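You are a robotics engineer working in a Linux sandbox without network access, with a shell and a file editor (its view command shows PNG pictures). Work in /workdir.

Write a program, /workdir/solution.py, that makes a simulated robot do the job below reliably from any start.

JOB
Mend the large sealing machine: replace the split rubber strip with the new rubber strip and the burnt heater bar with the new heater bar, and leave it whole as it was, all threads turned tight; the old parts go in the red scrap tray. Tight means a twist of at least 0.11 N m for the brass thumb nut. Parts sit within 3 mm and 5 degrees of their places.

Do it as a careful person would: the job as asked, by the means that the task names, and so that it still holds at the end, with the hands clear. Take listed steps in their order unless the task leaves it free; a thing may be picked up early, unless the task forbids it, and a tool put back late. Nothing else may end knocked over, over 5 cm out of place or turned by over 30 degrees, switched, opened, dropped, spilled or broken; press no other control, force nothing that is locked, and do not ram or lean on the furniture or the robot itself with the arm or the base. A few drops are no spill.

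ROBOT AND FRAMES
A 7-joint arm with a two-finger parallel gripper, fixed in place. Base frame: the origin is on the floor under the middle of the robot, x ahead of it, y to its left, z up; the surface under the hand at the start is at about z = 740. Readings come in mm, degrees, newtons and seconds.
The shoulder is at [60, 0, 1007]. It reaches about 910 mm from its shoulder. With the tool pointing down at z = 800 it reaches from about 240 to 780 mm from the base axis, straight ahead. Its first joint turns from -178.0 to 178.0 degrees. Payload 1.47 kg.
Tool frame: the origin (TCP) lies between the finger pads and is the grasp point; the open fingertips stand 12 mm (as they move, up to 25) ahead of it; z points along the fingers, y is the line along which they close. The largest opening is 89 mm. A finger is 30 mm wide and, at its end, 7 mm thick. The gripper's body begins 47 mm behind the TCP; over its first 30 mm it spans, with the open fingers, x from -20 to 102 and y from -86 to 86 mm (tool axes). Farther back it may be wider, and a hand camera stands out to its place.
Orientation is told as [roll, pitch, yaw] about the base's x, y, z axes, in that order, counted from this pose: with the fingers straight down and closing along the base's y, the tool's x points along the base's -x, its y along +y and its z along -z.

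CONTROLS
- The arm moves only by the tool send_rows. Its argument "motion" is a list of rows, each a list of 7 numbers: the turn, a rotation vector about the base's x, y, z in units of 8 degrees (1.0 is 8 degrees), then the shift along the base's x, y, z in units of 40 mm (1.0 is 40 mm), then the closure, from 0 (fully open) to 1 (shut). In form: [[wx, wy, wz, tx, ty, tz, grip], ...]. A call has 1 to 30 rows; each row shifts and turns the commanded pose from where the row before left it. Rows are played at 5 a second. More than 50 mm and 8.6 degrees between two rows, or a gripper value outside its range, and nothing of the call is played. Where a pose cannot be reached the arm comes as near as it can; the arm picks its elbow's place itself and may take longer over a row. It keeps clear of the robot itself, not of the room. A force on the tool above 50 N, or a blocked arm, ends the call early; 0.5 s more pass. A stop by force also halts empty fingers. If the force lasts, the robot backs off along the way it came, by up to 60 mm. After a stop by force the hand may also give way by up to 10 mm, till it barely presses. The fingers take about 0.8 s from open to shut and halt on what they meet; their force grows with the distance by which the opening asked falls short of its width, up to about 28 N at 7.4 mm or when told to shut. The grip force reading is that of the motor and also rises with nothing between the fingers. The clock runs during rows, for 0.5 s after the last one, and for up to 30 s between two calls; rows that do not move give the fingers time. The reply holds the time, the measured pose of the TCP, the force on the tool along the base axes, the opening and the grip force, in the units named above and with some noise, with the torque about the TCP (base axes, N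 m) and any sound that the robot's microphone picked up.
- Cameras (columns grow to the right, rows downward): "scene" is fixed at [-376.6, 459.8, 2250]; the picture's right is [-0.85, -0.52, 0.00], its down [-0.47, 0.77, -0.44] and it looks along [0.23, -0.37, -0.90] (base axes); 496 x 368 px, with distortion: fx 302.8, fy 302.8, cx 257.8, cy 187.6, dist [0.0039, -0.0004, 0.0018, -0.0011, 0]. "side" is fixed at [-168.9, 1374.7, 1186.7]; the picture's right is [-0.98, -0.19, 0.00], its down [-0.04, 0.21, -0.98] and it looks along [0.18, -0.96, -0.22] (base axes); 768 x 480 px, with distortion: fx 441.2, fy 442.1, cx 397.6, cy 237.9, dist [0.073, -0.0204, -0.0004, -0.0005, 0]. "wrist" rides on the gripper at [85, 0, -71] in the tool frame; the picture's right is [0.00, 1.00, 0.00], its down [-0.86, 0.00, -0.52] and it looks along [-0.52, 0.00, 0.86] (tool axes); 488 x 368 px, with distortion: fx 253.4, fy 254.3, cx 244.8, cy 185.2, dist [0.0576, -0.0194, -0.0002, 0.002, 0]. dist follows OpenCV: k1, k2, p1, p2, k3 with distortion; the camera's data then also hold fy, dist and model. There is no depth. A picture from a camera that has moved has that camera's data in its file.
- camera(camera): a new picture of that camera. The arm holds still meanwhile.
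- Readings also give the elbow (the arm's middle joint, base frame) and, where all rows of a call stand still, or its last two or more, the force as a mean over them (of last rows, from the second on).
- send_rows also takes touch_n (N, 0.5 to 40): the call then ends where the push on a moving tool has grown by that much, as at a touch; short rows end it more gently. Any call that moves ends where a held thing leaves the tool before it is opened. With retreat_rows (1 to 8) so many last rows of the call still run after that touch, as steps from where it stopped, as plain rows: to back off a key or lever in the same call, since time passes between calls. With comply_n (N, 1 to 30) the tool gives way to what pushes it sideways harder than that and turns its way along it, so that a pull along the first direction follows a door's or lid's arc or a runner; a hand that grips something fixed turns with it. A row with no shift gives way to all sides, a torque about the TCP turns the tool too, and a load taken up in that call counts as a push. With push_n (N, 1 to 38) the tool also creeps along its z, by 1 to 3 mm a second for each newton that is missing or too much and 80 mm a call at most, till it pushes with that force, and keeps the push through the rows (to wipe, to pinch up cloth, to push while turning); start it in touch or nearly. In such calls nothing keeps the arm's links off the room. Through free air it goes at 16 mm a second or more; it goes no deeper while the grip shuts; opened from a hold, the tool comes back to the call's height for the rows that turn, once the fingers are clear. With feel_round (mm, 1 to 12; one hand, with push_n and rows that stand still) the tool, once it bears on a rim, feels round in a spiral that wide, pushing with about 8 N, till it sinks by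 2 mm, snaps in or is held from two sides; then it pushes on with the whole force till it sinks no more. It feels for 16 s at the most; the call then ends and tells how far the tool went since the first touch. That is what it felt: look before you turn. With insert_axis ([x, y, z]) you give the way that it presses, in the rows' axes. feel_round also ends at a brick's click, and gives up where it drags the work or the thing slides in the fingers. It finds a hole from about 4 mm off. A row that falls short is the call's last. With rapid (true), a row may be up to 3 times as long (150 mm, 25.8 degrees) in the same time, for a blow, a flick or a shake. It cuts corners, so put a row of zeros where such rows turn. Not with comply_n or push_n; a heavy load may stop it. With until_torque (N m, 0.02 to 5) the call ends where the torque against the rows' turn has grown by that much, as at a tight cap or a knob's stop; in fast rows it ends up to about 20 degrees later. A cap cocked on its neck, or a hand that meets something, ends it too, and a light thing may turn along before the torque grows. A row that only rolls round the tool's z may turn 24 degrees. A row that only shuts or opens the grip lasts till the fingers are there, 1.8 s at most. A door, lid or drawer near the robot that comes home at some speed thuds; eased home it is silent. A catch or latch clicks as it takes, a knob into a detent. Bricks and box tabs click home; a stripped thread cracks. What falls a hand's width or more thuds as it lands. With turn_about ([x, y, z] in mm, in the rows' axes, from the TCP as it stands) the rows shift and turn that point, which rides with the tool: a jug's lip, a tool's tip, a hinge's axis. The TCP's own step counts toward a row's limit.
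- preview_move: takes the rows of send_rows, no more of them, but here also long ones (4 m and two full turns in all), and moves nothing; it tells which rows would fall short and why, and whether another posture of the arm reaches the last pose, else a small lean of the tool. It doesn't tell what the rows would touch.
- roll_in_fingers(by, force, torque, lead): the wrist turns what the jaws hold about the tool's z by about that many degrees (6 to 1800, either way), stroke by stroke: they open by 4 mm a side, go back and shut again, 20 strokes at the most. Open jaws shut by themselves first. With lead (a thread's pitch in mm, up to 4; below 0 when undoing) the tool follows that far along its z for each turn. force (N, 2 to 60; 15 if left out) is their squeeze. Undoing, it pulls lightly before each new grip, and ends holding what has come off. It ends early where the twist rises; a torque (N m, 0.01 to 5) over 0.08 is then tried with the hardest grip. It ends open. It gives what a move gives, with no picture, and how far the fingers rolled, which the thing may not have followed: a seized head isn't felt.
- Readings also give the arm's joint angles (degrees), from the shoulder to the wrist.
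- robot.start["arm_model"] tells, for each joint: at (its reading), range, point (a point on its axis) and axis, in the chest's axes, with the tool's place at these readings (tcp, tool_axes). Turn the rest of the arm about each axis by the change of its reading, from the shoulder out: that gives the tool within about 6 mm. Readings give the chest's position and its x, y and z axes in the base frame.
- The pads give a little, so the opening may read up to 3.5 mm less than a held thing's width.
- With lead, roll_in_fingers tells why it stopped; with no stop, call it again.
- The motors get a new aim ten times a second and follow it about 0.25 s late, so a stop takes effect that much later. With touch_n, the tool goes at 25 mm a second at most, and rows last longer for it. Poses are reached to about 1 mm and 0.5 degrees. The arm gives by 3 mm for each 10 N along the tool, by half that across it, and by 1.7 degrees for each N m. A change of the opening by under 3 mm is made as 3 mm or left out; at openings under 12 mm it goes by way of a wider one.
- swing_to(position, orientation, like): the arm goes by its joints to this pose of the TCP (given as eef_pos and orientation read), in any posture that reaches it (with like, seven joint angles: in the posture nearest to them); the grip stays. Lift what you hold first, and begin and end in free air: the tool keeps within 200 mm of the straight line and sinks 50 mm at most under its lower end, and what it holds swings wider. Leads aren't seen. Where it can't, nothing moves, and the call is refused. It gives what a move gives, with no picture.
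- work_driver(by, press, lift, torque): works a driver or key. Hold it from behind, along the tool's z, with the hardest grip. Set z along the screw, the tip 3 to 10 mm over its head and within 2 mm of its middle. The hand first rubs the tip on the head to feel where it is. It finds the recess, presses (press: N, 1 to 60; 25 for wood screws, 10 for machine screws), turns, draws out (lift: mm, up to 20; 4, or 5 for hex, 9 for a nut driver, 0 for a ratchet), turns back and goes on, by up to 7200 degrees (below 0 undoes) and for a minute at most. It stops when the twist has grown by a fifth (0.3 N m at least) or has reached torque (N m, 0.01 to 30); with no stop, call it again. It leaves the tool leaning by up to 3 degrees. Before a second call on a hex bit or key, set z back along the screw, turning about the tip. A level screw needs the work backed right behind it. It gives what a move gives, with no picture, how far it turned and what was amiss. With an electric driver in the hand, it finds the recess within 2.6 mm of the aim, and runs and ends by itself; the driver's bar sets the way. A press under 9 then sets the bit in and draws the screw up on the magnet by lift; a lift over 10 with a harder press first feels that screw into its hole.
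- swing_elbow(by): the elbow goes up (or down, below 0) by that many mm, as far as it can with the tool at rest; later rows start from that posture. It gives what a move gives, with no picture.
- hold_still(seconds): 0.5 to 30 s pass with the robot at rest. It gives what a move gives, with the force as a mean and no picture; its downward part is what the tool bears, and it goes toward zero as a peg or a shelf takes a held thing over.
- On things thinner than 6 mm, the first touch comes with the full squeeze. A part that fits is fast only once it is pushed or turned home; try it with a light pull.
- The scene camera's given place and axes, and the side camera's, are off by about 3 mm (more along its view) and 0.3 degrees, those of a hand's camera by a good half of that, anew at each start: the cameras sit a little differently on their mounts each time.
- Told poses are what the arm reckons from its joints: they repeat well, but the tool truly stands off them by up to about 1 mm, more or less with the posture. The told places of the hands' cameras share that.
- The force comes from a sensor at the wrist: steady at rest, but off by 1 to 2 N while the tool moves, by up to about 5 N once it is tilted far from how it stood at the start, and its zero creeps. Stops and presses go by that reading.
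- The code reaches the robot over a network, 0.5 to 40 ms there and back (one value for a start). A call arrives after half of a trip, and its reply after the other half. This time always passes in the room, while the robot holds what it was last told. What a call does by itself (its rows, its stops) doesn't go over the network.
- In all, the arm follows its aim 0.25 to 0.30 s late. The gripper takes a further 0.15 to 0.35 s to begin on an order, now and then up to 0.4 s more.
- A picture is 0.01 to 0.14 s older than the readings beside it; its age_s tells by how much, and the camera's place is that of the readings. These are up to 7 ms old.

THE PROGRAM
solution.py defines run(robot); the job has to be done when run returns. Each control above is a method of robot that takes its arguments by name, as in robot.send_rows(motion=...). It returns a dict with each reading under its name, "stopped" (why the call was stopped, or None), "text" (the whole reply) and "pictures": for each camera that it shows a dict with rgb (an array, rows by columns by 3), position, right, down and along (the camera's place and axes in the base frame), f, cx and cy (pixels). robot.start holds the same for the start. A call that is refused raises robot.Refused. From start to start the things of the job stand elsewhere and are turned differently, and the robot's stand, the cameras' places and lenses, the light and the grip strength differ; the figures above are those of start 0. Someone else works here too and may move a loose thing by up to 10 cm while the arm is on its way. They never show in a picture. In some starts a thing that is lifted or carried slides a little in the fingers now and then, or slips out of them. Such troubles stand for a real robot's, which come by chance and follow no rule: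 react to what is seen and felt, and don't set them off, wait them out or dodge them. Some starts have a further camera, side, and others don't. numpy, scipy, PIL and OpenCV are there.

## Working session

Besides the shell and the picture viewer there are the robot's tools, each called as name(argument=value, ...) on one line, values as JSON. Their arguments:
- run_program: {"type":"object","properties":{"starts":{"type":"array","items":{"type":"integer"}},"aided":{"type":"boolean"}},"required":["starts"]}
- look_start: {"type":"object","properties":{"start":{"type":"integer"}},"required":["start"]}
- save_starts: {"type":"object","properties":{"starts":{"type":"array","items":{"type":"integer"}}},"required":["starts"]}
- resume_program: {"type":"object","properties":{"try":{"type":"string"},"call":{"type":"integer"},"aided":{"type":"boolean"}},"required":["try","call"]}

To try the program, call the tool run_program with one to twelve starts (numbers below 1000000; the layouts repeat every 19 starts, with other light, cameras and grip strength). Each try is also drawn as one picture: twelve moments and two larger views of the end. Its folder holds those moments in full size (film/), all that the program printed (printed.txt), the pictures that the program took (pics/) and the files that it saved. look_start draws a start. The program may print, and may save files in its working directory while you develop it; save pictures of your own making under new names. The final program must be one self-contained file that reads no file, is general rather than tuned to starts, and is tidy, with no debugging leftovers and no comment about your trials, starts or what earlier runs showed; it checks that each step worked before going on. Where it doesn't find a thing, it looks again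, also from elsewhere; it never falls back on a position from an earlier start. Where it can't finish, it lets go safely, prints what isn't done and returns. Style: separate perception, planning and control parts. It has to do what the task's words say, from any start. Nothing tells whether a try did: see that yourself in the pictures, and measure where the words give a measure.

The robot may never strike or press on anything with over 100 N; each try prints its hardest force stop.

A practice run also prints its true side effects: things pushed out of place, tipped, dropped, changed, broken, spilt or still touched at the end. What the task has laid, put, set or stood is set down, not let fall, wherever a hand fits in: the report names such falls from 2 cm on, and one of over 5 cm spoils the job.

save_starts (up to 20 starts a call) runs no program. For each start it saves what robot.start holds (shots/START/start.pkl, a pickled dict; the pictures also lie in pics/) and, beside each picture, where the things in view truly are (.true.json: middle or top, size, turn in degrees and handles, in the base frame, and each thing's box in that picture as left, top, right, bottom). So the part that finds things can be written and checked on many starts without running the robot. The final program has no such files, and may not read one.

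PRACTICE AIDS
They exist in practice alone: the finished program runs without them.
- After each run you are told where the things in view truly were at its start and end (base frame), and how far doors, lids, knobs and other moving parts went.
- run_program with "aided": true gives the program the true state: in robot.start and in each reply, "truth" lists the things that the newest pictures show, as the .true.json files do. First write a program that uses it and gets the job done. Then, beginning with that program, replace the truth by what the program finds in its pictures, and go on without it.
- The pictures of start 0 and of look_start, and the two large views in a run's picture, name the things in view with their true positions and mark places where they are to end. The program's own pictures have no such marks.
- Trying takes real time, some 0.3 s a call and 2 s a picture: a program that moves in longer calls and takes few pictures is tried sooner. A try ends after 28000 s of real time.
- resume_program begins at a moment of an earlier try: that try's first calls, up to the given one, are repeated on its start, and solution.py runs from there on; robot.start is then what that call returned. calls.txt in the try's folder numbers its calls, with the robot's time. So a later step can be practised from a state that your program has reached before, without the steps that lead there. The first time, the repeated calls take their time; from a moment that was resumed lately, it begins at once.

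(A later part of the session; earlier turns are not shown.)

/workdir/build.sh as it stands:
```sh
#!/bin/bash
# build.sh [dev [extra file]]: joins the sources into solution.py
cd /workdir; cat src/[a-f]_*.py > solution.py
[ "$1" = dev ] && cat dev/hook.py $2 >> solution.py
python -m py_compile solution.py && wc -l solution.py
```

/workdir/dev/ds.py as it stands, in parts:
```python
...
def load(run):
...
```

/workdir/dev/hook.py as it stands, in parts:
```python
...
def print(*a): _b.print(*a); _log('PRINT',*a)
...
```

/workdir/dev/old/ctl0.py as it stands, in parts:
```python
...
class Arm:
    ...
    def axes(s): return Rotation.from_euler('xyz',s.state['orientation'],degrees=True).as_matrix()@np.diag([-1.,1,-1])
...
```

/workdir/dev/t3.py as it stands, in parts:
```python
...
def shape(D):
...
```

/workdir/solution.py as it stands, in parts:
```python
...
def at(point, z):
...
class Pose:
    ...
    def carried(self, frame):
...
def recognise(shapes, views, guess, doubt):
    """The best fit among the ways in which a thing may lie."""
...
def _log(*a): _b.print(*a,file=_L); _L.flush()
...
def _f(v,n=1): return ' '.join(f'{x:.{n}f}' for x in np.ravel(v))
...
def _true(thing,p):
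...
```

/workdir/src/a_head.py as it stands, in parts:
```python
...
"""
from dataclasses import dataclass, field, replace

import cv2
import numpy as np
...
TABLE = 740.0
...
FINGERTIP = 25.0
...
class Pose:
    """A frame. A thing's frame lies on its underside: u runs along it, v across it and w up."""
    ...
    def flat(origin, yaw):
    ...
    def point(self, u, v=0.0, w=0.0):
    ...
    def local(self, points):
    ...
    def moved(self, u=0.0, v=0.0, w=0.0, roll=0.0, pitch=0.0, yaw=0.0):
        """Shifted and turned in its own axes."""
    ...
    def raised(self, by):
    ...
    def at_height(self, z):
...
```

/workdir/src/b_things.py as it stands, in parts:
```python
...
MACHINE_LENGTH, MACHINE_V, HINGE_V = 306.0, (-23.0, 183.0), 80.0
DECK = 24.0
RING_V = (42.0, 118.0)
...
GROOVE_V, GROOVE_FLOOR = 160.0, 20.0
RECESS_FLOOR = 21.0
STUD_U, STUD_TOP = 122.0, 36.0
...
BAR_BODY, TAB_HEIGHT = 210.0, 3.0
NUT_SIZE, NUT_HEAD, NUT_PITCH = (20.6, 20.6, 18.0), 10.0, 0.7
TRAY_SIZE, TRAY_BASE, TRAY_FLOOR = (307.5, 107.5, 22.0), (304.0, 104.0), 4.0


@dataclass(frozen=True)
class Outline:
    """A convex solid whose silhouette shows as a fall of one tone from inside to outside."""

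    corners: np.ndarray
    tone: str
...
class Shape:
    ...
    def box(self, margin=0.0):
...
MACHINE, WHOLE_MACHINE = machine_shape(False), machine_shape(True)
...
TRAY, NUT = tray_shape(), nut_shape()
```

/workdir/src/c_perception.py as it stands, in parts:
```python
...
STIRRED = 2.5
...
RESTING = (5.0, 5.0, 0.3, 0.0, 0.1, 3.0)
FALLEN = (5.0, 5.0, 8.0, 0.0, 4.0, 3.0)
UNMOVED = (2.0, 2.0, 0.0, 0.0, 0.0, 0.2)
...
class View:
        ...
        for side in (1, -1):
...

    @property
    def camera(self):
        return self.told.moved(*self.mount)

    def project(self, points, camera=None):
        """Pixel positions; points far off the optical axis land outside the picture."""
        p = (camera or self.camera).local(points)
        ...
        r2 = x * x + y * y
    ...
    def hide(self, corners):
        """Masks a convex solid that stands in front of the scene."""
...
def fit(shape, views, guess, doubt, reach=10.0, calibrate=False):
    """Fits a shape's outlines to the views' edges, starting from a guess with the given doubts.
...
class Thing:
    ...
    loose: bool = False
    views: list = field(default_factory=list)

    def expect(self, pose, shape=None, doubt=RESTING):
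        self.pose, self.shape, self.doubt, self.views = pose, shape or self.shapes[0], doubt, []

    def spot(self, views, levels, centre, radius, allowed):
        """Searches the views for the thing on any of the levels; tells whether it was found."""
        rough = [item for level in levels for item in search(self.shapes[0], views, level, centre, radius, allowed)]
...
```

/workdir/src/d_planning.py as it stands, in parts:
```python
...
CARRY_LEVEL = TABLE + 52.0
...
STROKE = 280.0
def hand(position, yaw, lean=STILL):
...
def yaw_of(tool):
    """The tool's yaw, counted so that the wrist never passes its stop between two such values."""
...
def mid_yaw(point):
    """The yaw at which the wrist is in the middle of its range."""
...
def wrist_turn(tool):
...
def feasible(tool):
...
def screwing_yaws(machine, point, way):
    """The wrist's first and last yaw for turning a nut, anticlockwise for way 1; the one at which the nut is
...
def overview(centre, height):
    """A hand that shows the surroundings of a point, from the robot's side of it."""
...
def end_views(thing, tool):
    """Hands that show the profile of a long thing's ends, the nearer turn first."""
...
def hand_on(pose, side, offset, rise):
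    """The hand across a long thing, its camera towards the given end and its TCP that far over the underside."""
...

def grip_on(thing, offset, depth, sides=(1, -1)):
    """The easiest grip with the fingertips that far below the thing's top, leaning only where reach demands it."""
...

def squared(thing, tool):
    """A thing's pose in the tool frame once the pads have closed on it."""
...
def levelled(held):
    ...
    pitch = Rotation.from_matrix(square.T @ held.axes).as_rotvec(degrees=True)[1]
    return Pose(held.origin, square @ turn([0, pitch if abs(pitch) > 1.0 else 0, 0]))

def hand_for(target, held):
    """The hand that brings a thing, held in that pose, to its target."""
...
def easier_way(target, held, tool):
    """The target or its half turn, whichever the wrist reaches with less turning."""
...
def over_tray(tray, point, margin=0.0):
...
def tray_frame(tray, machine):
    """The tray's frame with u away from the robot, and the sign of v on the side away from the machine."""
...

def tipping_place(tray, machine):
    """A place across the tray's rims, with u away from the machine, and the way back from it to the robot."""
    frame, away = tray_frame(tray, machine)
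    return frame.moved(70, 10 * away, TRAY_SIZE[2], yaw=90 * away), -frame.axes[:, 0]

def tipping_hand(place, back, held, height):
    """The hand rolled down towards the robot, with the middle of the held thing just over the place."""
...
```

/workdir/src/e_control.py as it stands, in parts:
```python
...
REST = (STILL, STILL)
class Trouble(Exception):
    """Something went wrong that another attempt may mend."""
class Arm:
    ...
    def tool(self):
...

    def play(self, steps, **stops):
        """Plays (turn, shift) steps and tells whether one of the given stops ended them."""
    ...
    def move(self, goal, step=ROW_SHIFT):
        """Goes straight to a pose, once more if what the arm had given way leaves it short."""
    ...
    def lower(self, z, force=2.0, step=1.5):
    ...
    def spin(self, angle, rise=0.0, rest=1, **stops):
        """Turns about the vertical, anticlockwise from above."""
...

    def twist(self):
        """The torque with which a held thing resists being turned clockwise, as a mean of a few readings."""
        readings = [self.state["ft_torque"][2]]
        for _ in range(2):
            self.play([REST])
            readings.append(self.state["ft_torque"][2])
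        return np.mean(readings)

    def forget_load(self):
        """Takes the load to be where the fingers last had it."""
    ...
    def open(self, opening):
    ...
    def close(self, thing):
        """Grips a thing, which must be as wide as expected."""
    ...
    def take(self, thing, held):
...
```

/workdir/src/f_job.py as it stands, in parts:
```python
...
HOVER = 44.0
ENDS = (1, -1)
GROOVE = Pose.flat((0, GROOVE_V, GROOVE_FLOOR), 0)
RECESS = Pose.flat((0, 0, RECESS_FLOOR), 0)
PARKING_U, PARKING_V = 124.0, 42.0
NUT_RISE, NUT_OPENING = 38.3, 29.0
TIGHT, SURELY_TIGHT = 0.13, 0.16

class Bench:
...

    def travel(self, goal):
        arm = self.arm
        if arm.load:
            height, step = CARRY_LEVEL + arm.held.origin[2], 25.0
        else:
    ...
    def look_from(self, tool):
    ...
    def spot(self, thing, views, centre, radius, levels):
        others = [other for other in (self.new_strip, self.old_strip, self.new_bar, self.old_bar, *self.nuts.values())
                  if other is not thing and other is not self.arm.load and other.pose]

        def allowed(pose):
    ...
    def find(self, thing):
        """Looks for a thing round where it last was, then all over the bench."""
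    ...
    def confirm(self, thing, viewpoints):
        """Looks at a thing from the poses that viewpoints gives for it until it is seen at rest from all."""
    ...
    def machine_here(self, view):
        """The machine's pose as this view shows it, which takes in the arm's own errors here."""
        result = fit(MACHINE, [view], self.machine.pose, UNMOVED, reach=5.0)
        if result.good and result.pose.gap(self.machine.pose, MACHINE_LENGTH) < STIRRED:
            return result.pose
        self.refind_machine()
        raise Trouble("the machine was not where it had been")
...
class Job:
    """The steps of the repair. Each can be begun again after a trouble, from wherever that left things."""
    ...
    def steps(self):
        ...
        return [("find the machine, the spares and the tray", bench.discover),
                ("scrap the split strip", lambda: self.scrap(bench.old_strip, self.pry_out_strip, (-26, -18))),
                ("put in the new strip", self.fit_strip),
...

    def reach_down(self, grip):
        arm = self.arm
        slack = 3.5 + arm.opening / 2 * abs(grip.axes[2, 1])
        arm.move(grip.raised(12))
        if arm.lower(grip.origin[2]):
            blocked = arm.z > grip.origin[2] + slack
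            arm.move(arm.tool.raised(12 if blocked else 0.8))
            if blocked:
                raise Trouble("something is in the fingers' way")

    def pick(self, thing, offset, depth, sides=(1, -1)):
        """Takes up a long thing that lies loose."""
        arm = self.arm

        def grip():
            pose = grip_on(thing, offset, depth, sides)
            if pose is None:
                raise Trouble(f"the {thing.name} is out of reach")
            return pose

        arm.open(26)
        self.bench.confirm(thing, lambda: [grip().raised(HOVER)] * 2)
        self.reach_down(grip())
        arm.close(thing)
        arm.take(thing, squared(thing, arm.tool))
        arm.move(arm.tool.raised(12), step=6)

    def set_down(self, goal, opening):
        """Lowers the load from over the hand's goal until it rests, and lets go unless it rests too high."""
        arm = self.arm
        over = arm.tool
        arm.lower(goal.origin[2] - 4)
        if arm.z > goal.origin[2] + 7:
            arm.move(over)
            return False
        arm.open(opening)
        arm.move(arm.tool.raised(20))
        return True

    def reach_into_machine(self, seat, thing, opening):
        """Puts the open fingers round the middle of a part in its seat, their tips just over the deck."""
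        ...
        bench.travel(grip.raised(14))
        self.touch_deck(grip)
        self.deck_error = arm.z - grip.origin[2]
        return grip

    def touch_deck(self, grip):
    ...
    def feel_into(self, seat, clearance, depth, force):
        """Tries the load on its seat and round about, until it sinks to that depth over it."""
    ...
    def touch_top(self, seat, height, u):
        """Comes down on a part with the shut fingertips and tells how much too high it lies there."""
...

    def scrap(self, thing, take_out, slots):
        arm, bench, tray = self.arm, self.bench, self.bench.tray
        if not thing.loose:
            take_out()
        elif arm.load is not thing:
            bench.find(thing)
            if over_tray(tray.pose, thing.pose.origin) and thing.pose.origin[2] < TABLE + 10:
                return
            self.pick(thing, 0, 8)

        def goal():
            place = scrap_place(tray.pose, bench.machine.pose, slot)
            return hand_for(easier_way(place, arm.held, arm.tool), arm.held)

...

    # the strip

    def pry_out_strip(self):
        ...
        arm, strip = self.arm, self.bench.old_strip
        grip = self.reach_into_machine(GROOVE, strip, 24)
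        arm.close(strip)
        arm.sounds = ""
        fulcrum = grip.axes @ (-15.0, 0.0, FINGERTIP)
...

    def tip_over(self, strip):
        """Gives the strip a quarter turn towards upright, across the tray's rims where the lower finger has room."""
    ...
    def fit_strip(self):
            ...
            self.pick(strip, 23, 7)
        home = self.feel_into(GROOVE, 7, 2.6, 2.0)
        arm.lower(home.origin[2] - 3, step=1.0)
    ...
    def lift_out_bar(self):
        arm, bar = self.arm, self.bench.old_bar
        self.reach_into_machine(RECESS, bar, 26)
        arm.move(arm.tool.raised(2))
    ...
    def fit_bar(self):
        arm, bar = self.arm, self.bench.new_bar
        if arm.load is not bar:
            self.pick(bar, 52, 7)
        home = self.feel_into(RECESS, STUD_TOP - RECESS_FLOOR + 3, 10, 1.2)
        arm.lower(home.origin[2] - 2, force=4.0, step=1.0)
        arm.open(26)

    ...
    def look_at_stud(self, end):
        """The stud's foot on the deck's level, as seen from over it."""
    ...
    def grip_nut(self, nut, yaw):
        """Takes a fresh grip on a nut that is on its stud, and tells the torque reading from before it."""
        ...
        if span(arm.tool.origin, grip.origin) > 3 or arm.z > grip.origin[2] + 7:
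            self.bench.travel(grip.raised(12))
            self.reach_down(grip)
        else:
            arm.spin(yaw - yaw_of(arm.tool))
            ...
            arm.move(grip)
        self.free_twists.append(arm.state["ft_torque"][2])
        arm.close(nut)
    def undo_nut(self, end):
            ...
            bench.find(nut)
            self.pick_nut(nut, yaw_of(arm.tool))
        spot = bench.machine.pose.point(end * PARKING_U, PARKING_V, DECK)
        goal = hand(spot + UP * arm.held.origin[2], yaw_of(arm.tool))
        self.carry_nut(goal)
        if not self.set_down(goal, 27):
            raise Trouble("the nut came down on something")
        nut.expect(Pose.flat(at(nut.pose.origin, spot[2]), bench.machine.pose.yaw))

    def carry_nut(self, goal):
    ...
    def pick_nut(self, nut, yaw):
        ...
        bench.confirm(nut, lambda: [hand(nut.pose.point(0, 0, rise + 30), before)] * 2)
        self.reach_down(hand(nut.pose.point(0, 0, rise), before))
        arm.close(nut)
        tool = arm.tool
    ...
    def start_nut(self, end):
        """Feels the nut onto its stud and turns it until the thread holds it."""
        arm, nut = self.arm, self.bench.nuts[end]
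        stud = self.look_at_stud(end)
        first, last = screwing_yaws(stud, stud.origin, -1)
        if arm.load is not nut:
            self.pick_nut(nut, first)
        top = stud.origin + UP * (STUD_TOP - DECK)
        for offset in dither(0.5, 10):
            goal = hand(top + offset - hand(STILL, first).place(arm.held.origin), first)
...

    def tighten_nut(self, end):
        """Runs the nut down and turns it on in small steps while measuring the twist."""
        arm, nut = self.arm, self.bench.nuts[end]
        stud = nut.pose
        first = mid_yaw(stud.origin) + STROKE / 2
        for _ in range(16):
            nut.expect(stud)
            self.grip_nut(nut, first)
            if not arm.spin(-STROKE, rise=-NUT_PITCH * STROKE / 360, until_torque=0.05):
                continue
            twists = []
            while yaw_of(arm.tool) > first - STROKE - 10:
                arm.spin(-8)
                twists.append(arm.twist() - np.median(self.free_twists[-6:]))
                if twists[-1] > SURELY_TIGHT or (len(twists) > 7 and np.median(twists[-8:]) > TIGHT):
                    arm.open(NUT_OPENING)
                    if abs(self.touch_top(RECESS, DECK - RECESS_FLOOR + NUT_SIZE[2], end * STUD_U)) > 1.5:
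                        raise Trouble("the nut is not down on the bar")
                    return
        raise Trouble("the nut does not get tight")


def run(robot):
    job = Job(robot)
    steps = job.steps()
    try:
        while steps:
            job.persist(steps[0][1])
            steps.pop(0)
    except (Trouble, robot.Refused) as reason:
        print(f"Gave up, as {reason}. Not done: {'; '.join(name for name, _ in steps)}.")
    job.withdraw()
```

```bash
cd /workdir && ls runs | tail -20 && ls runs/021_start8 && cat shots/8/pics/000_scene.true.json | head -c 2500
```

```text
016_start23
016_start24
016_start25
016_start26
016_start27
016_start28
017_start2
017_start3
017_start6
018_start3
019_start3
020_start3
021_start0
021_start1
021_start14
021_start5
021_start7
021_start8
022_start8
023_start8
calls.txt
film
film.png
log.txt
pics
printed.txt
solution.py
state0.pkl
state1.pkl
state10.pkl
state11.pkl
state12.pkl
state2.pkl
state3.pkl
state4.pkl
state5.pkl
state6.pkl
state7.pkl
state8.pkl
state9.pkl
v
{"time_s": 0.0, "things": [{"name": "large vacuum sealer", "centre": [462.0, 368.0, 759.0], "size": [305.0, 100.0, 36.0], "yaw": -90.0, "tilt": 0, "foot_top_z": [740.0, 778.0], "box": [134, 181, 175, 242]}, {"name": "new heater bar", "centre": [515.0, 88.0, 746.0], "size": [266.0, 14.0, 13.0], "yaw": 8.0, "tilt": 0, "foot_top_z": [740.0, 753.0], "box": [142, 156, 191, 165]}, {"name": "brass thumb nut", "centre": [434.0, 489.0, 776.0], "size": [21.0, 21.0, 19.0], "yaw": -90.0, "tilt": 0, "foot_top_z": [766.0, 785.0]}, {"name": "brass thumb nut", "centre": [434.0, 245.0, 774.0], "size": [21.0, 21.0, 19.0], "yaw": -90.0, "tilt": 0, "foot_top_z": [764.0, 783.0]}, {"name": "foam ring", "centre": [476.0, 368.0, 769.0], "size": [220.0, 30.0, 12.0], "yaw": -90.0,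 "tilt": 0, "foot_top_z": [762.0, 776.0], "box": [141, 188, 162, 230]}, {"name": "foam ring", "centre": [552.0, 368.0, 769.0], "size": [220.0, 30.0, 12.0], "yaw": -90.0, "tilt": 0, "foot_top_z": [762.0, 776.0], "box": [127, 185, 149, 226]}, {"name": "new rubber strip", "centre": [699.0, 285.0, 747.0], "size": [210.0, 11.0, 14.0], "yaw": -92.0, "tilt": 0, "foot_top_z": [740.0, 754.0], "box": [110, 166, 130, 203]}, {"name": "split rubber strip", "centre": [594.0, 368.0, 768.0], "size": [210.0, 11.0, 14.0], "yaw": -90.0, "tilt": 0, "foot_top_z": [760.0, 776.0], "box": [121, 184, 140, 223]}, {"name": "burnt heater bar", "centre": [434.0, 368.0, 769.0], "size": [266.0, 14.0, 13.0], "yaw": -90.0, "tilt": 0, "foot_top_z": [761.0, 776.0], "box": [148, 188, 171, 237]}, {"name": "scrap", "top": [548.0, -24.0, 744.0], "size": [104.0, 304.0], "yaw": -90.0}, {"name": "red scrap tray", "centre": [548.0, -24.0, 751.0], "size": [110.0, 310.0, 22.0], "yaw": -90.0, "tilt": 0, "foot_top_z": [740.0, 762.0], "box": [138, 125, 197, 156]}]}
```

```bash
cd /workdir && python -c "
import cv2,numpy as np
ims=[cv2.imread(f'runs/021_start8/v/{n:03d}.png') for n in (2,3,6,9)]
cv2.imwrite('dev/a.png',cv2.resize(np.vstack([np.hstack(ims[:2]),np.hstack(ims[2:])]),None,fx=1.4,fy=1.4,interpolation=cv2.INTER_CUBIC))"
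```

```text
(no output)
```

View /workdir/dev/a.png

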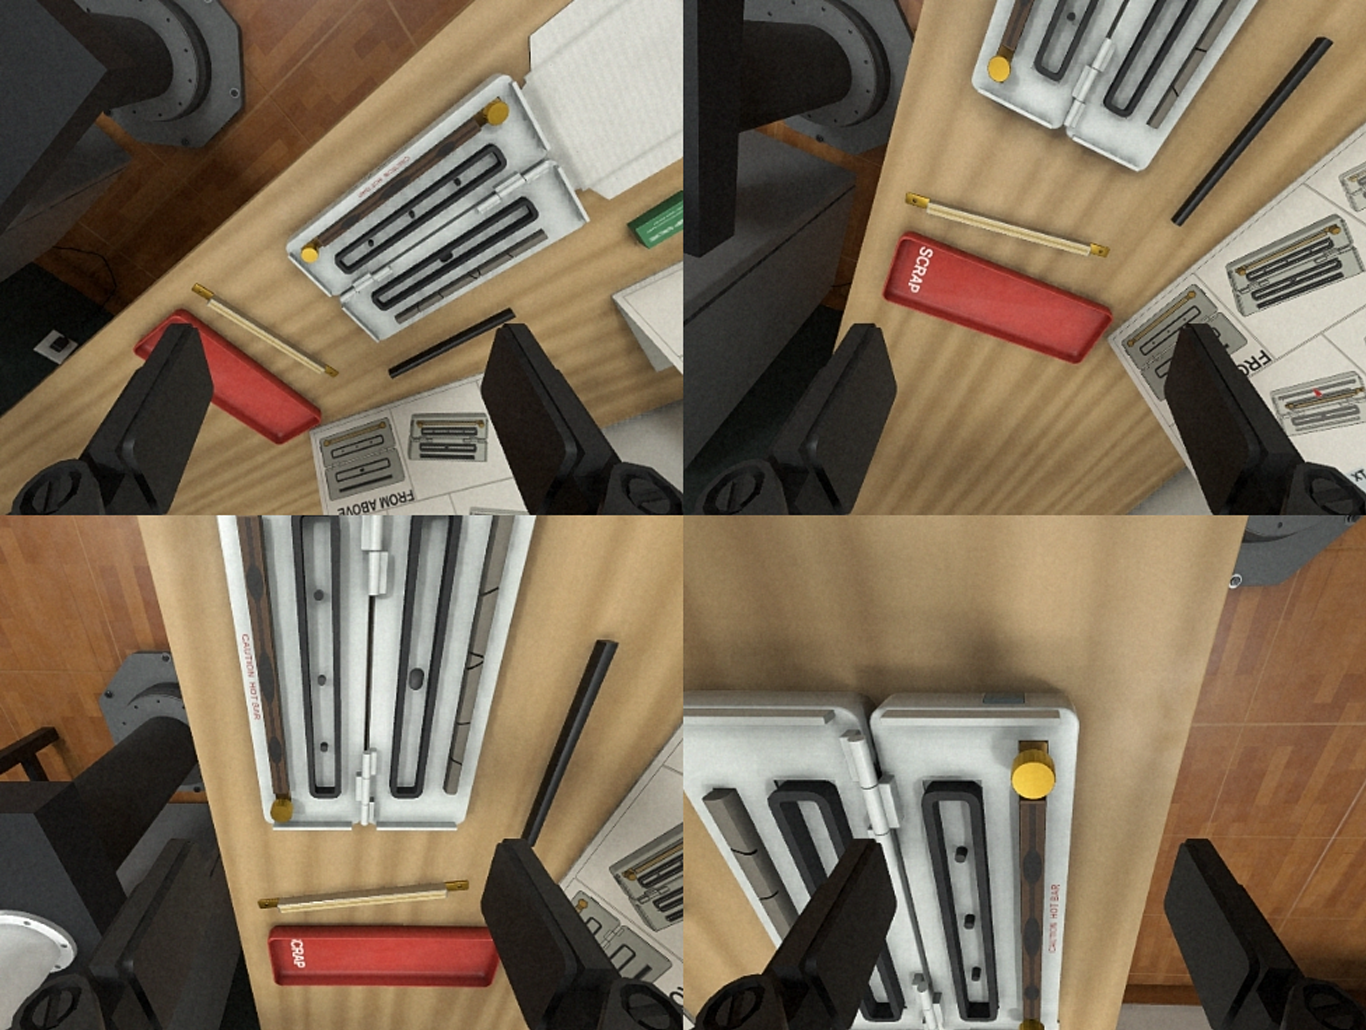

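```bash
cd /workdir && cp -r src dev/src_021 && python - <<'E'
import re
def sub(path,a,b,n=1):
    s=open(path).read(); assert s.count(a)>=1,(path,a); assert n!=1 or s.count(a)==1,(path,a,s.count(a)); open(path,'w').write(s.replace(a,b))
D,F,C,B,P='src/d_planning.py','src/f_job.py','src/e_control.py','src/b_things.py','src/c_perception.py'
s=open(D).read()
i,j=s.index('def grip_on'),s.index('def squared')
s=s[:i]+'''def grip_on(thing, side, offset, depth):
    """A grip with the fingertips that far below the thing's top, leaning only as far as reach demands."""
    middle = thing.pose.moved(w=thing.shape.size[2] - depth)
    for lean in sorted(range(-20, 21), key=abs):
        grip = hand_on(middle.moved(roll=lean), side, offset, FINGERTIP)
        if feasible(grip) and feasible(grip.raised(55)):
            return grip
    return None


def room(tool, opening, obstacles):
    """How near the open fingertips come to the nearest of the obstacles, each a box with a pose and a size."""
    tips = tool.place(np.array([[x, side * (opening / 2 + y), FINGERTIP]
                                for x in range(-15, 16, 3) for y in (0.0, 3.5, 7.0) for side in (1, -1)]))

    def gap(pose, size):
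        u, v, w = pose.local(tips).T
        return np.max([abs(u) - size[0] / 2, abs(v) - size[1] / 2, w - size[2]], 0).min()

    return min(gap(*box) for box in obstacles)


def best_grip(thing, sides, offsets, depth, obstacles):
    """The hand and its opening: roomy above all, then upright, at an early offset and easy on the wrist."""
    options = []
    for rank, offset in enumerate(offsets):
        for grip in filter(None, (grip_on(thing, side, offset, depth) for side in sides)):
            for play in (8, 4):
                opening = thing.shape.size[1] + play
                crowding = np.clip(2 - room(grip, opening, obstacles), 0, 4)
                cost = 20 * crowding + 30 * abs(grip.axes[2, 1]) + 5 * rank - play + wrist_turn(grip) / 200
                options.append((cost, grip, opening))
    return min(options, key=lambda option: option[0])[1:] if options else None


'''+s[j:]
open(D,'w').write(s)
sub(D,"pitch if abs(pitch) > 1.0 else 0","pitch if abs(pitch) > 2.0 else 0")
sub(B,'''NUT_SIZE, NUT_HEAD, NUT_PITCH = (20.6, 20.6, 18.0), 10.0, 0.7
TRAY_SIZE, TRAY_BASE, TRAY_FLOOR = (307.5, 107.5, 22.0), (304.0, 104.0), 4.0
''','''NUT_SIZE, NUT_HEAD, NUT_PITCH = (20.6, 20.6, 18.0), 10.0, 0.7
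TRAY_SIZE, TRAY_BASE, TRAY_FLOOR = (307.5, 107.5, 22.0), (304.0, 104.0), 4.0

# What the fingers must keep off, as boxes: u and v of the middle, then length, width and height.
MACHINE_BOXES = ((0, HINGE_V, 306, 206, DECK), (0, 0, 210, 14, 34), (0, GROOVE_V, 210, 11, 34),
                 *((0, v, 220, 30, 34) for v in RING_V), *((u, 0, 21, 21, 42) for u in (STUD_U, -STUD_U)),
                 *((u, HINGE_V, 70, 14, 40) for u in (108, -108)), *((u, HINGE_V, 6, 206, 36) for u in (150, -150)))
TRAY_BOXES = (*((0, v, 308, 6, 22) for v in (51, -51)), *((u, 0, 6, 108, 22) for u in (151, -151)))
''')
sub(C,'''    def twist(self):
        """The torque with which a held thing resists being turned clockwise, as a mean of a few readings."""
        readings = [self.state["ft_torque"][2]]
        for _ in range(2):
            self.play([REST])
            readings.append(self.state["ft_torque"][2])
        return np.mean(readings)

''','')
sub(C,'''    def play(self, steps''','''    @property
    def twist(self):
        """The torque with which a held thing resists being turned clockwise."""
        return self.state["ft_torque"][2]

    def play(self, steps''')

sub(F,'''TIGHT, SURELY_TIGHT = 0.13, 0.16''','''SNUG, TIGHT, SURELY_TIGHT = 0.04, 0.13, 0.19
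STRIP_OFFSETS, BAR_OFFSETS, ANY_OFFSETS = (23, 45, 10), (52, 30, 70), (0, 25, 50, 70, 88)''')
sub(F,'''    def travel(self, goal):''','''    def parts_besides(self, thing):
        """The other parts whose places are known."""
        parts = (self.new_strip, self.old_strip, self.new_bar, self.old_bar, *self.nuts.values())
        return [part for part in parts if part is not thing and part is not self.arm.load and part.pose]

    def obstacles(self, thing):
        boxes = [(part.pose, part.shape.size) for part in self.parts_besides(thing)]
        for owner, pieces in ((self.machine, MACHINE_BOXES), (self.tray, TRAY_BOXES)):
            boxes += [(owner.pose.moved(u, v), size) for u, v, *size in pieces]
        return boxes + thing.snags

    def travel(self, goal):''')
sub(F,'''        others = [other for other in (self.new_strip, self.old_strip, self.new_bar, self.old_bar, *self.nuts.values())
                  if other is not thing and other is not self.arm.load and other.pose]
''','''        others = self.parts_besides(thing)
''')
sub(F,'''        result = fit(MACHINE, [view], self.machine.pose, UNMOVED, reach=5.0)
        if result.good and result.pose.gap(self.machine.pose, MACHINE_LENGTH) < STIRRED:
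            return result.pose
''','''        for part in self.parts_besides(None):
            if part.shape is NUT:
                view.hide(part.pose.place(NUT.box()))
        result = fit(MACHINE, [view], self.machine.pose, UNMOVED, reach=5.0)
        if result.good and result.pose.gap(self.machine.pose, MACHINE_LENGTH) < STIRRED:
            return result.pose
''')
sub(P,'''    views: list = field(default_factory=list)

    def expect(self, pose, shape=None, doubt=RESTING):
        self.pose, self.shape, self.doubt, self.views = pose, shape or self.shapes[0], doubt, []
''','''    views: list = field(default_factory=list)
    snags: list = field(default_factory=list)

    def expect(self, pose, shape=None, doubt=RESTING):
        self.pose, self.shape, self.doubt = pose, shape or self.shapes[0], doubt
        self.views, self.snags = [], []
''')
s=open(F).read()
i,j=s.index('    def reach_down'),s.index('    def reach_into_machine')
s=s[:i]+'''    def reach_down(self, grip):
        """Lowers the open fingers round a thing and tells whether their way was free."""
        arm = self.arm
        slack = 3.5 + arm.opening / 2 * abs(grip.axes[2, 1])
        self.bench.travel(grip.raised(12))
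        if not arm.lower(grip.origin[2]):
            return True
        free = arm.z < grip.origin[2] + slack
        arm.move(arm.tool.raised(0.8 if free else 12))
        return free

    def pick(self, thing, offsets, depth=7.0, sides=ENDS):
        """Takes up a long thing that lies loose."""
        arm, bench = self.arm, self.bench

        def plan():
            choice = best_grip(thing, sides, offsets, depth, bench.obstacles(thing))
            if choice is None:
                raise Trouble(f"the {thing.name} is out of reach")
            return choice

        arm.open(26)
        bench.confirm(thing, lambda: [plan()[0].raised(HOVER)] * 2)
        grip, opening = plan()
        arm.open(opening)
        if not self.reach_down(grip):
            thing.snags += [(Pose.flat(grip.point(0, side * (opening / 2 + 8), FINGERTIP), grip.yaw), (20, 3, 9))
                            for side in ENDS]
            raise Trouble(f"the fingers met something beside the {thing.name}")
        arm.close(thing)
        arm.take(thing, squared(thing, arm.tool))
        arm.move(arm.tool.raised(12), step=6)

    def set_down(self, goal, force=2.0):
        """Lowers the load from over the hand's goal until it rests, and lets go unless it rests too high."""
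        arm = self.arm
        over = arm.tool
        arm.lower(goal.origin[2] - 4, force)
        if arm.z > goal.origin[2] + 7:
            arm.move(over)
            return False
        arm.open(arm.load.shape.size[1] + 7)
        arm.move(arm.tool.raised(20))
        return True

    def lay_on_tray(self, place, force):
        """Sets the load down at a place that is given in the tray's frame; tells whether that worked."""
        arm, bench = self.arm, self.bench

        def goal():
            return hand_for(easier_way(place(bench.tray.pose, bench.machine.pose), arm.held, arm.tool), arm.held)

        bench.confirm(bench.tray, lambda: [goal().at_height(CARRY_LEVEL + arm.held.origin[2])])
        bench.travel(goal().raised(22))
        return self.set_down(goal(), force)

    def fetch(self, spare, offsets):
        """Takes up a spare upright, at one of the offsets; one that lies awkwardly is first laid across the tray."""
        arm, bench = self.arm, self.bench
        for _ in range(8):
            if arm.load and not self.lay_on_tray(staging_place, 3.0):
                raise Trouble(f"the {spare.name} came down on something")
            arm.open(40)
            bench.confirm(spare, lambda: end_views(spare, arm.tool))
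            obstacles = bench.obstacles(spare)
            choice = best_grip(spare, ENDS, offsets, 7.0, obstacles)
            if spare.shape.foot:
                self.tip_over(spare)
            elif choice and room(*choice, obstacles) > 1 and spare.doubt is RESTING:
                return self.pick(spare, offsets)
            else:
                self.pick(spare, ANY_OFFSETS)
        raise Trouble(f"the {spare.name} could not be taken upright")

'''+s[j:]
i,j=s.index('    def scrap(self'),s.index('    # the strip')
s=s[:i]+'''    def scrap(self, thing, take_out, slots):
        arm, bench = self.arm, self.bench
        if not thing.loose:
            take_out()
        elif arm.load is not thing:
            bench.find(thing)
            if over_tray(bench.tray.pose, thing.pose.origin) and thing.pose.origin[2] < TABLE + 10:
                return
            self.pick(thing, ANY_OFFSETS, 8.0)
        if not any(self.lay_on_tray(partial(scrap_place, aside=slot), 4.0) for slot in slots):
            raise Trouble(f"the {thing.name} came down on something")

'''+s[j:]
i,j=s.index('    def tip_over'),s.index('        home = self.feel_into(GROOVE')
s=s[:i]+'''    def tip_over(self, spare):
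        """Gives a spare a quarter turn towards upright, across the tray's rims where the lower finger has room."""
        arm, bench, tray = self.arm, self.bench, self.bench.tray
        arm.open(26)
        bench.confirm(tray, lambda: [overview(tray.pose.origin, 150)])
        place = staging_place(tray.pose, bench.machine.pose)
        back = -tray_frame(tray.pose, bench.machine.pose)[0].axes[:, 0]
        foot, depth = spare.shape.foot, spare.shape.size[2] - 2.7
        sides = ENDS if foot == 2 else (foot * np.sign(back @ place.axes[:, 1]),)
        obstacles = bench.obstacles(spare)
        choice = best_grip(spare, sides, (0,), depth, obstacles)
        if not choice or room(*choice, obstacles) < 1 or spare.doubt is FALLEN:
            return self.pick(spare, ANY_OFFSETS)
        self.pick(spare, (0,), depth, sides)
        bench.travel(hand_on(place, 1, 0, 55))
        arm.move(tipping_hand(place, back, arm.held, spare.shape.size[2]), step=15)
        arm.lower(arm.z - 18, force=1.5, step=1.0)
        arm.open(spare.shape.size[1] + 5)
        arm.move(Pose(arm.tool.origin + 18 * back, arm.tool.axes), step=2)
        arm.move(arm.tool.raised(50))
        arm.move(hand_on(place, 1, 0, 70))
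        spare.expect(Pose(place.origin + 3 * back, place.axes))

    def fit_strip(self):
        arm = self.arm
        self.fetch(self.bench.new_strip, STRIP_OFFSETS)
'''+s[j:]
i,j=s.index('    def tighten_nut'),s.index('def run(robot)')
s=s[:i]+'''    def tighten_nut(self, end):
        """Runs the nut down and turns it on in small steps until the measured twist is well over the one asked."""
        arm, nut = self.arm, self.bench.nuts[end]
        stud, twists = nut.pose, []
        first = mid_yaw(stud.origin) + STROKE / 2
        for _ in range(16):
            nut.expect(stud)
            self.grip_nut(nut, first)
            while (angle := first - STROKE - yaw_of(arm.tool)) < -10:
                if not twists and not arm.spin(angle, rise=NUT_PITCH * angle / 360, until_torque=0.06):
                    break
                arm.spin(-8)
                twists.append(arm.twist - np.median(self.free_twists[-6:]))
                if len(twists) >= 3 and np.median(twists[-5:]) < SNUG:
                    twists = []
                elif is_tight(twists):
                    arm.open(NUT_OPENING)
                    if abs(self.touch_top(RECESS, DECK - RECESS_FLOOR + NUT_SIZE[2], end * STUD_U)) > 1.5:
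                        raise Trouble("the nut is not down on the bar")
                    print(f"A nut is tight, at {np.median(twists[-5:]):.2f} N m.")
                    return
        raise Trouble("the nut does not get tight")


def is_tight(twists):
    """Judges by medians, as the readings chatter once the pads begin to slip on the knurl."""
    return (len(twists) >= 5 and np.median(twists[-5:]) > SURELY_TIGHT
            or len(twists) >= 14 and np.median(twists[-10:]) > TIGHT)


'''+s[j:]
open(F,'w').write(s)
sub(F,'''        self.touch_deck(grip)
        self.deck_error = arm.z - grip.origin[2]
        return grip''','''        self.touch_deck(grip)
        return grip''')
sub(F,'''        grip = self.reach_into_machine(GROOVE, strip, 24)
''','''        grip = self.reach_into_machine(GROOVE, strip, 24)
        self.deck_error = arm.z - grip.origin[2]
''')
sub(F,"self.reach_into_machine(RECESS, bar, 26)","self.reach_into_machine(RECESS, bar, 22)")
sub(F,'''            arm.open(26)
            bar.loose''','''            arm.open(22)
            bar.loose''')
sub(F,'''        arm, bar = self.arm, self.bench.new_bar
        if arm.load is not bar:
            self.pick(bar, 52, 7)
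''','''        arm = self.arm
        self.fetch(self.bench.new_bar, BAR_OFFSETS)
''')
sub(F,'''force=4.0, step=1.0)
        arm.open(26)''','''force=4.0, step=1.0)
        arm.open(22)''')
sub(F,'''            self.bench.travel(grip.raised(12))
            self.reach_down(grip)
        else:''','''            if not self.reach_down(grip):
                raise Trouble("the fingers came down on the nut")
        else:''')
sub(F,'''self.free_twists.append(arm.state["ft_torque"][2])''','''self.free_twists.append(arm.twist)''')
sub(F,'''        self.reach_down(hand(nut.pose.point(0, 0, rise), before))
''','''        if not self.reach_down(hand(nut.pose.point(0, 0, rise), before)):
            raise Trouble("the fingers came down on the nut")
''')
sub(F,'''            self.pick_nut(nut, yaw_of(arm.tool))
        spot = bench''','''            self.pick_nut(nut, yaw_of(arm.tool))
        self.park_nut(end)

    def park_nut(self, end):
        arm, bench, nut = self.arm, self.bench, self.bench.nuts[end]
        spot = bench''')
sub(F,"if not self.set_down(goal, 27):","if not self.set_down(goal):")
sub(F,'''        arm, nut = self.arm, self.bench.nuts[end]
        stud = self.look_at_stud(end)
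        first, last = screwing_yaws(stud, stud.origin, -1)
        if arm.load is not nut:
            self.pick_nut(nut, first)
''','''        arm, nut = self.arm, self.bench.nuts[end]
        if arm.load:
            self.park_nut(end)
        stud = self.look_at_stud(end)
        first, last = screwing_yaws(stud, stud.origin, -1)
        self.pick_nut(nut, first)
''')
sub(F,"(-26, -18)","(-27, -19)"); sub(F,"(20, 8)","(1, 12)")
sub(D,'''def tipping_place(tray, machine):
    """A place across the tray's rims, with u away from the machine, and the way back from it to the robot."""
    frame, away = tray_frame(tray, machine)
    return frame.moved(70, 10 * away, TRAY_SIZE[2], yaw=90 * away), -frame.axes[:, 0]''','''def staging_place(tray, machine):
    """A place across the tray's rims and beside the scrap in it, with u away from the machine."""
    frame, away = tray_frame(tray, machine)
    return frame.moved(70, 26 * away, TRAY_SIZE[2], yaw=90 * away)''')
sub('src/a_head.py',"from dataclasses import dataclass, field, replace\n","from dataclasses import dataclass, field, replace\nfrom functools import partial\n")
E
grep -n "RESTING\|FALLEN" src/*.py | head -30; sed -n '/def forget_load/,/def close/p' src/e_control.py
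```

```text
src/c_perception.py:11:RESTING = (5.0, 5.0, 0.3, 0.0, 0.1, 3.0)
src/c_perception.py:12:FALLEN = (5.0, 5.0, 8.0, 0.0, 4.0, 3.0)
src/c_perception.py:282:    doubt: tuple = RESTING
src/c_perception.py:287:    def expect(self, pose, shape=None, doubt=RESTING):
src/c_perception.py:295:            doubt = RESTING if pose.origin[2] == TABLE else FALLEN
src/f_job.py:86:            guess = fit(WHOLE_MACHINE, close, guess, RESTING).pose
src/f_job.py:278:            elif choice and room(*choice, obstacles) > 1 and spare.doubt is RESTING:
src/f_job.py:390:        if not choice or room(*choice, obstacles) < 1 or spare.doubt is FALLEN:
    def forget_load(self):
        """Takes the load to be where the fingers last had it."""
        load, self.load = self.load, None
        if load:
            load.expect(self.held.carried(self.tool), load.shape)
        return load

    def open(self, opening):
        self.forget_load()
        self.opening = opening
        self.play([REST] * 2)

    def close(self, thing):
```

```bash
cd /workdir && python - <<'E'
import cv2,numpy as np,json
ims=[]
for k in range(19):
    im=cv2.imread(f'shots/{k}/pics/000_scene.png')
    c=im[70:290,60:260]; c=cv2.resize(c,None,fx=1.6,fy=1.6,interpolation=cv2.INTER_CUBIC); cv2.putText(c,str(k),(5,20),0,.7,(0,255,255),2); ims.append(c)
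ims.append(np.zeros_like(ims[0]))
cv2.imwrite('dev/a.png',np.vstack([np.hstack(ims[i:i+5]) for i in range(0,20,5)]))
E
```

```text
(no output)
```

View /workdir/dev/a.png

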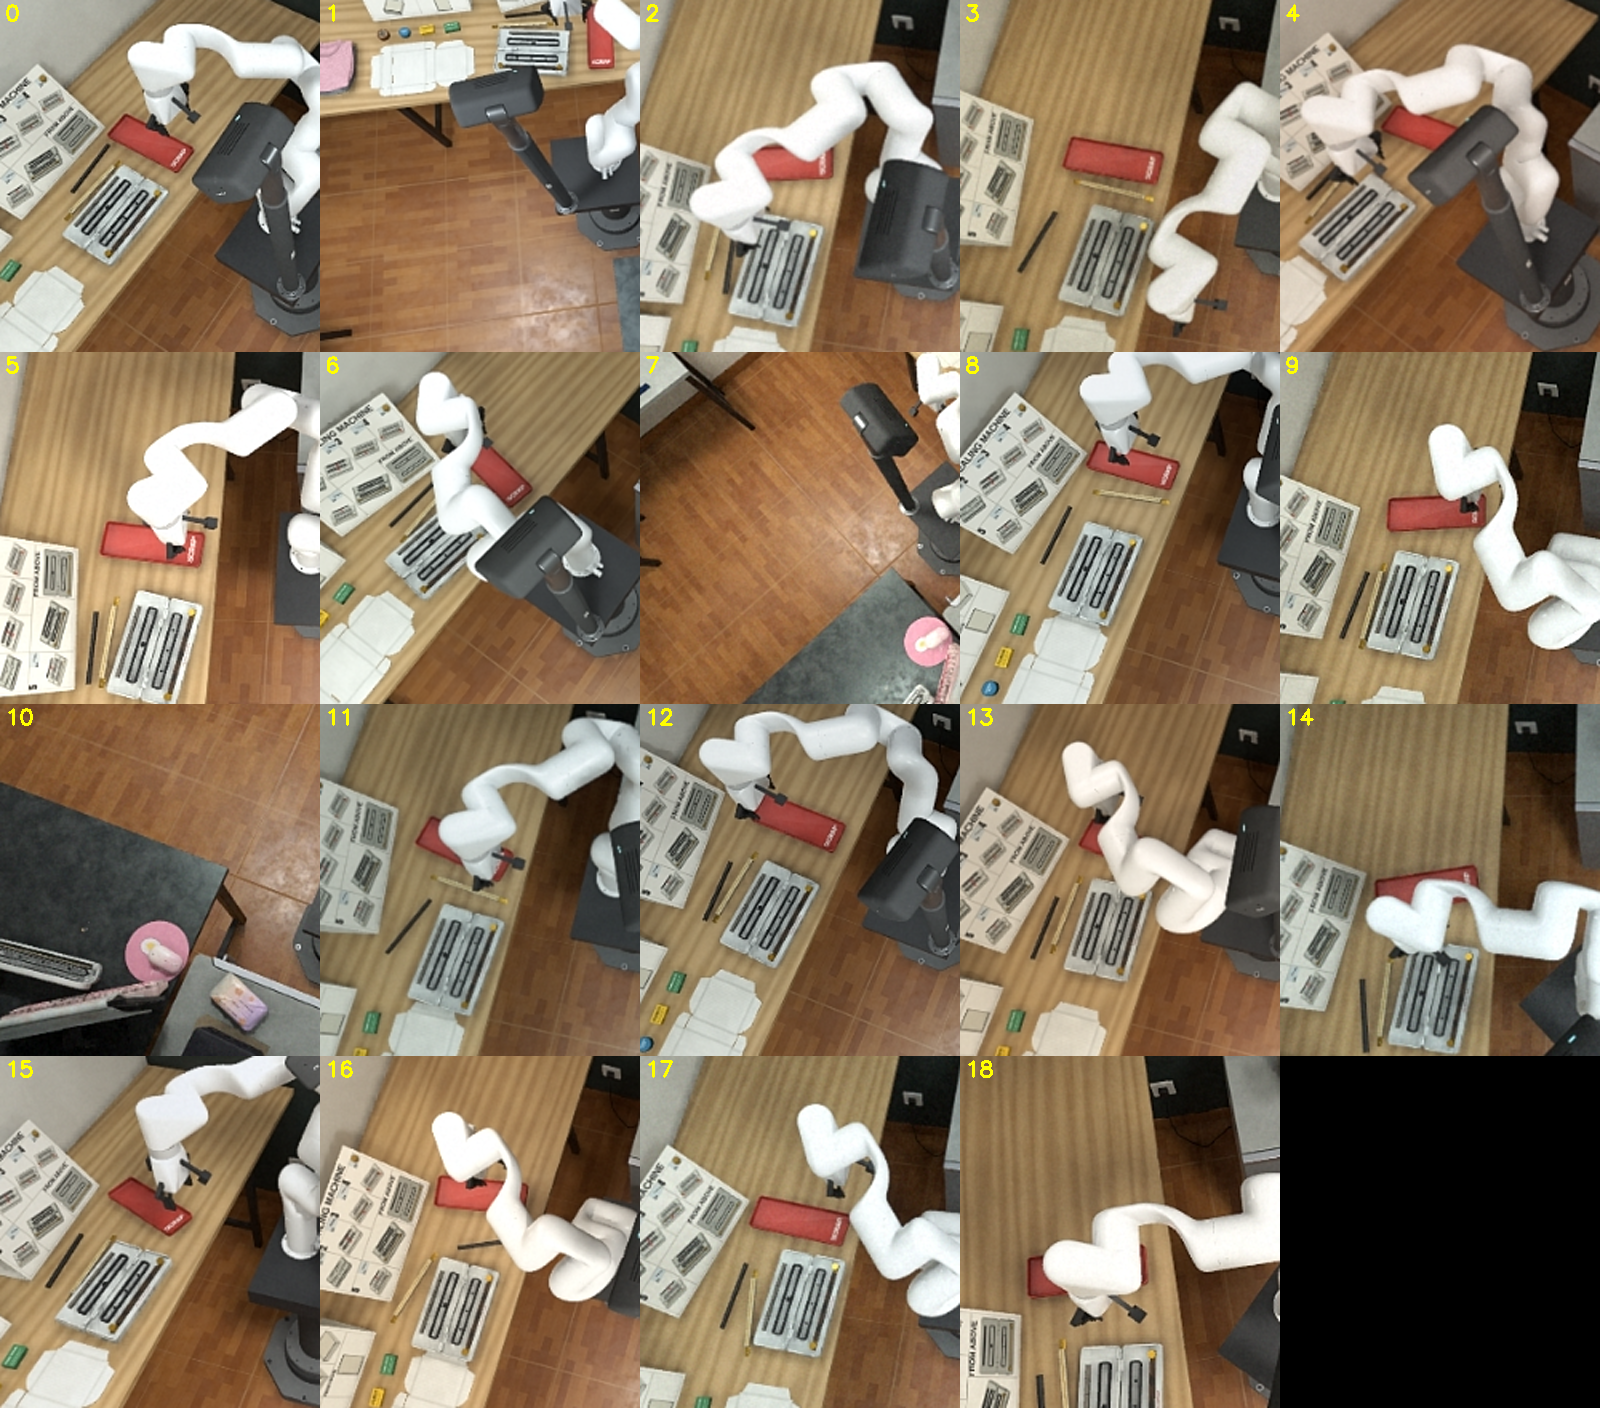

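```bash
cd /workdir && python - <<'E'
def sub(path,a,b):
    s=open(path).read(); assert s.count(a)==1,(path,a,s.count(a)); open(path,'w').write(s.replace(a,b))
F='src/f_job.py'
sub(F,'''        arm.open(arm.load.shape.size[1] + 7)
        arm.move(arm.tool.raised(20))
        return True
''','''        thing, level = arm.load, arm.held.carried(goal).origin[2]
        arm.open(thing.shape.size[1] + 7)
        thing.expect(Pose.flat(at(thing.pose.origin, level), thing.pose.yaw), thing.shape)
        arm.move(arm.tool.raised(20))
        return True
''')
sub(F,'''        nut.expect(Pose.flat(at(nut.pose.origin, spot[2]), bench.machine.pose.yaw))
''','')
sub(F,'''        arm, bench, nut = self.arm, self.bench, self.bench.nuts[end]
        spot = bench.machine.pose.point(end * PARKING_U''','''        arm = self.arm
        spot = self.bench.machine.pose.point(end * PARKING_U''')
E
cat > dev/exp.py <<'E'
_scrap=Job.scrap
def _sc(self,thing,*a):
    _scrap(self,thing,*a); v=self.bench.look_from(self.arm.tool.raised(40)); _log('SCRAPVIEW',v.n,thing.name,_f(thing.pose.origin),f'{thing.pose.yaw:.1f}')
    r=recognise(thing.shapes,[v],thing.pose,RESTING); _log('SCRAPFIT',_f(r.pose.origin),f'{r.pose.yaw:.1f}',r.along,r.across,_true(thing,thing.pose.origin))
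Job.scrap=_sc
E
./build.sh dev dev/exp.py; python -m pyflakes solution.py 2>/dev/null | head
```

```text
1609 solution.py
```

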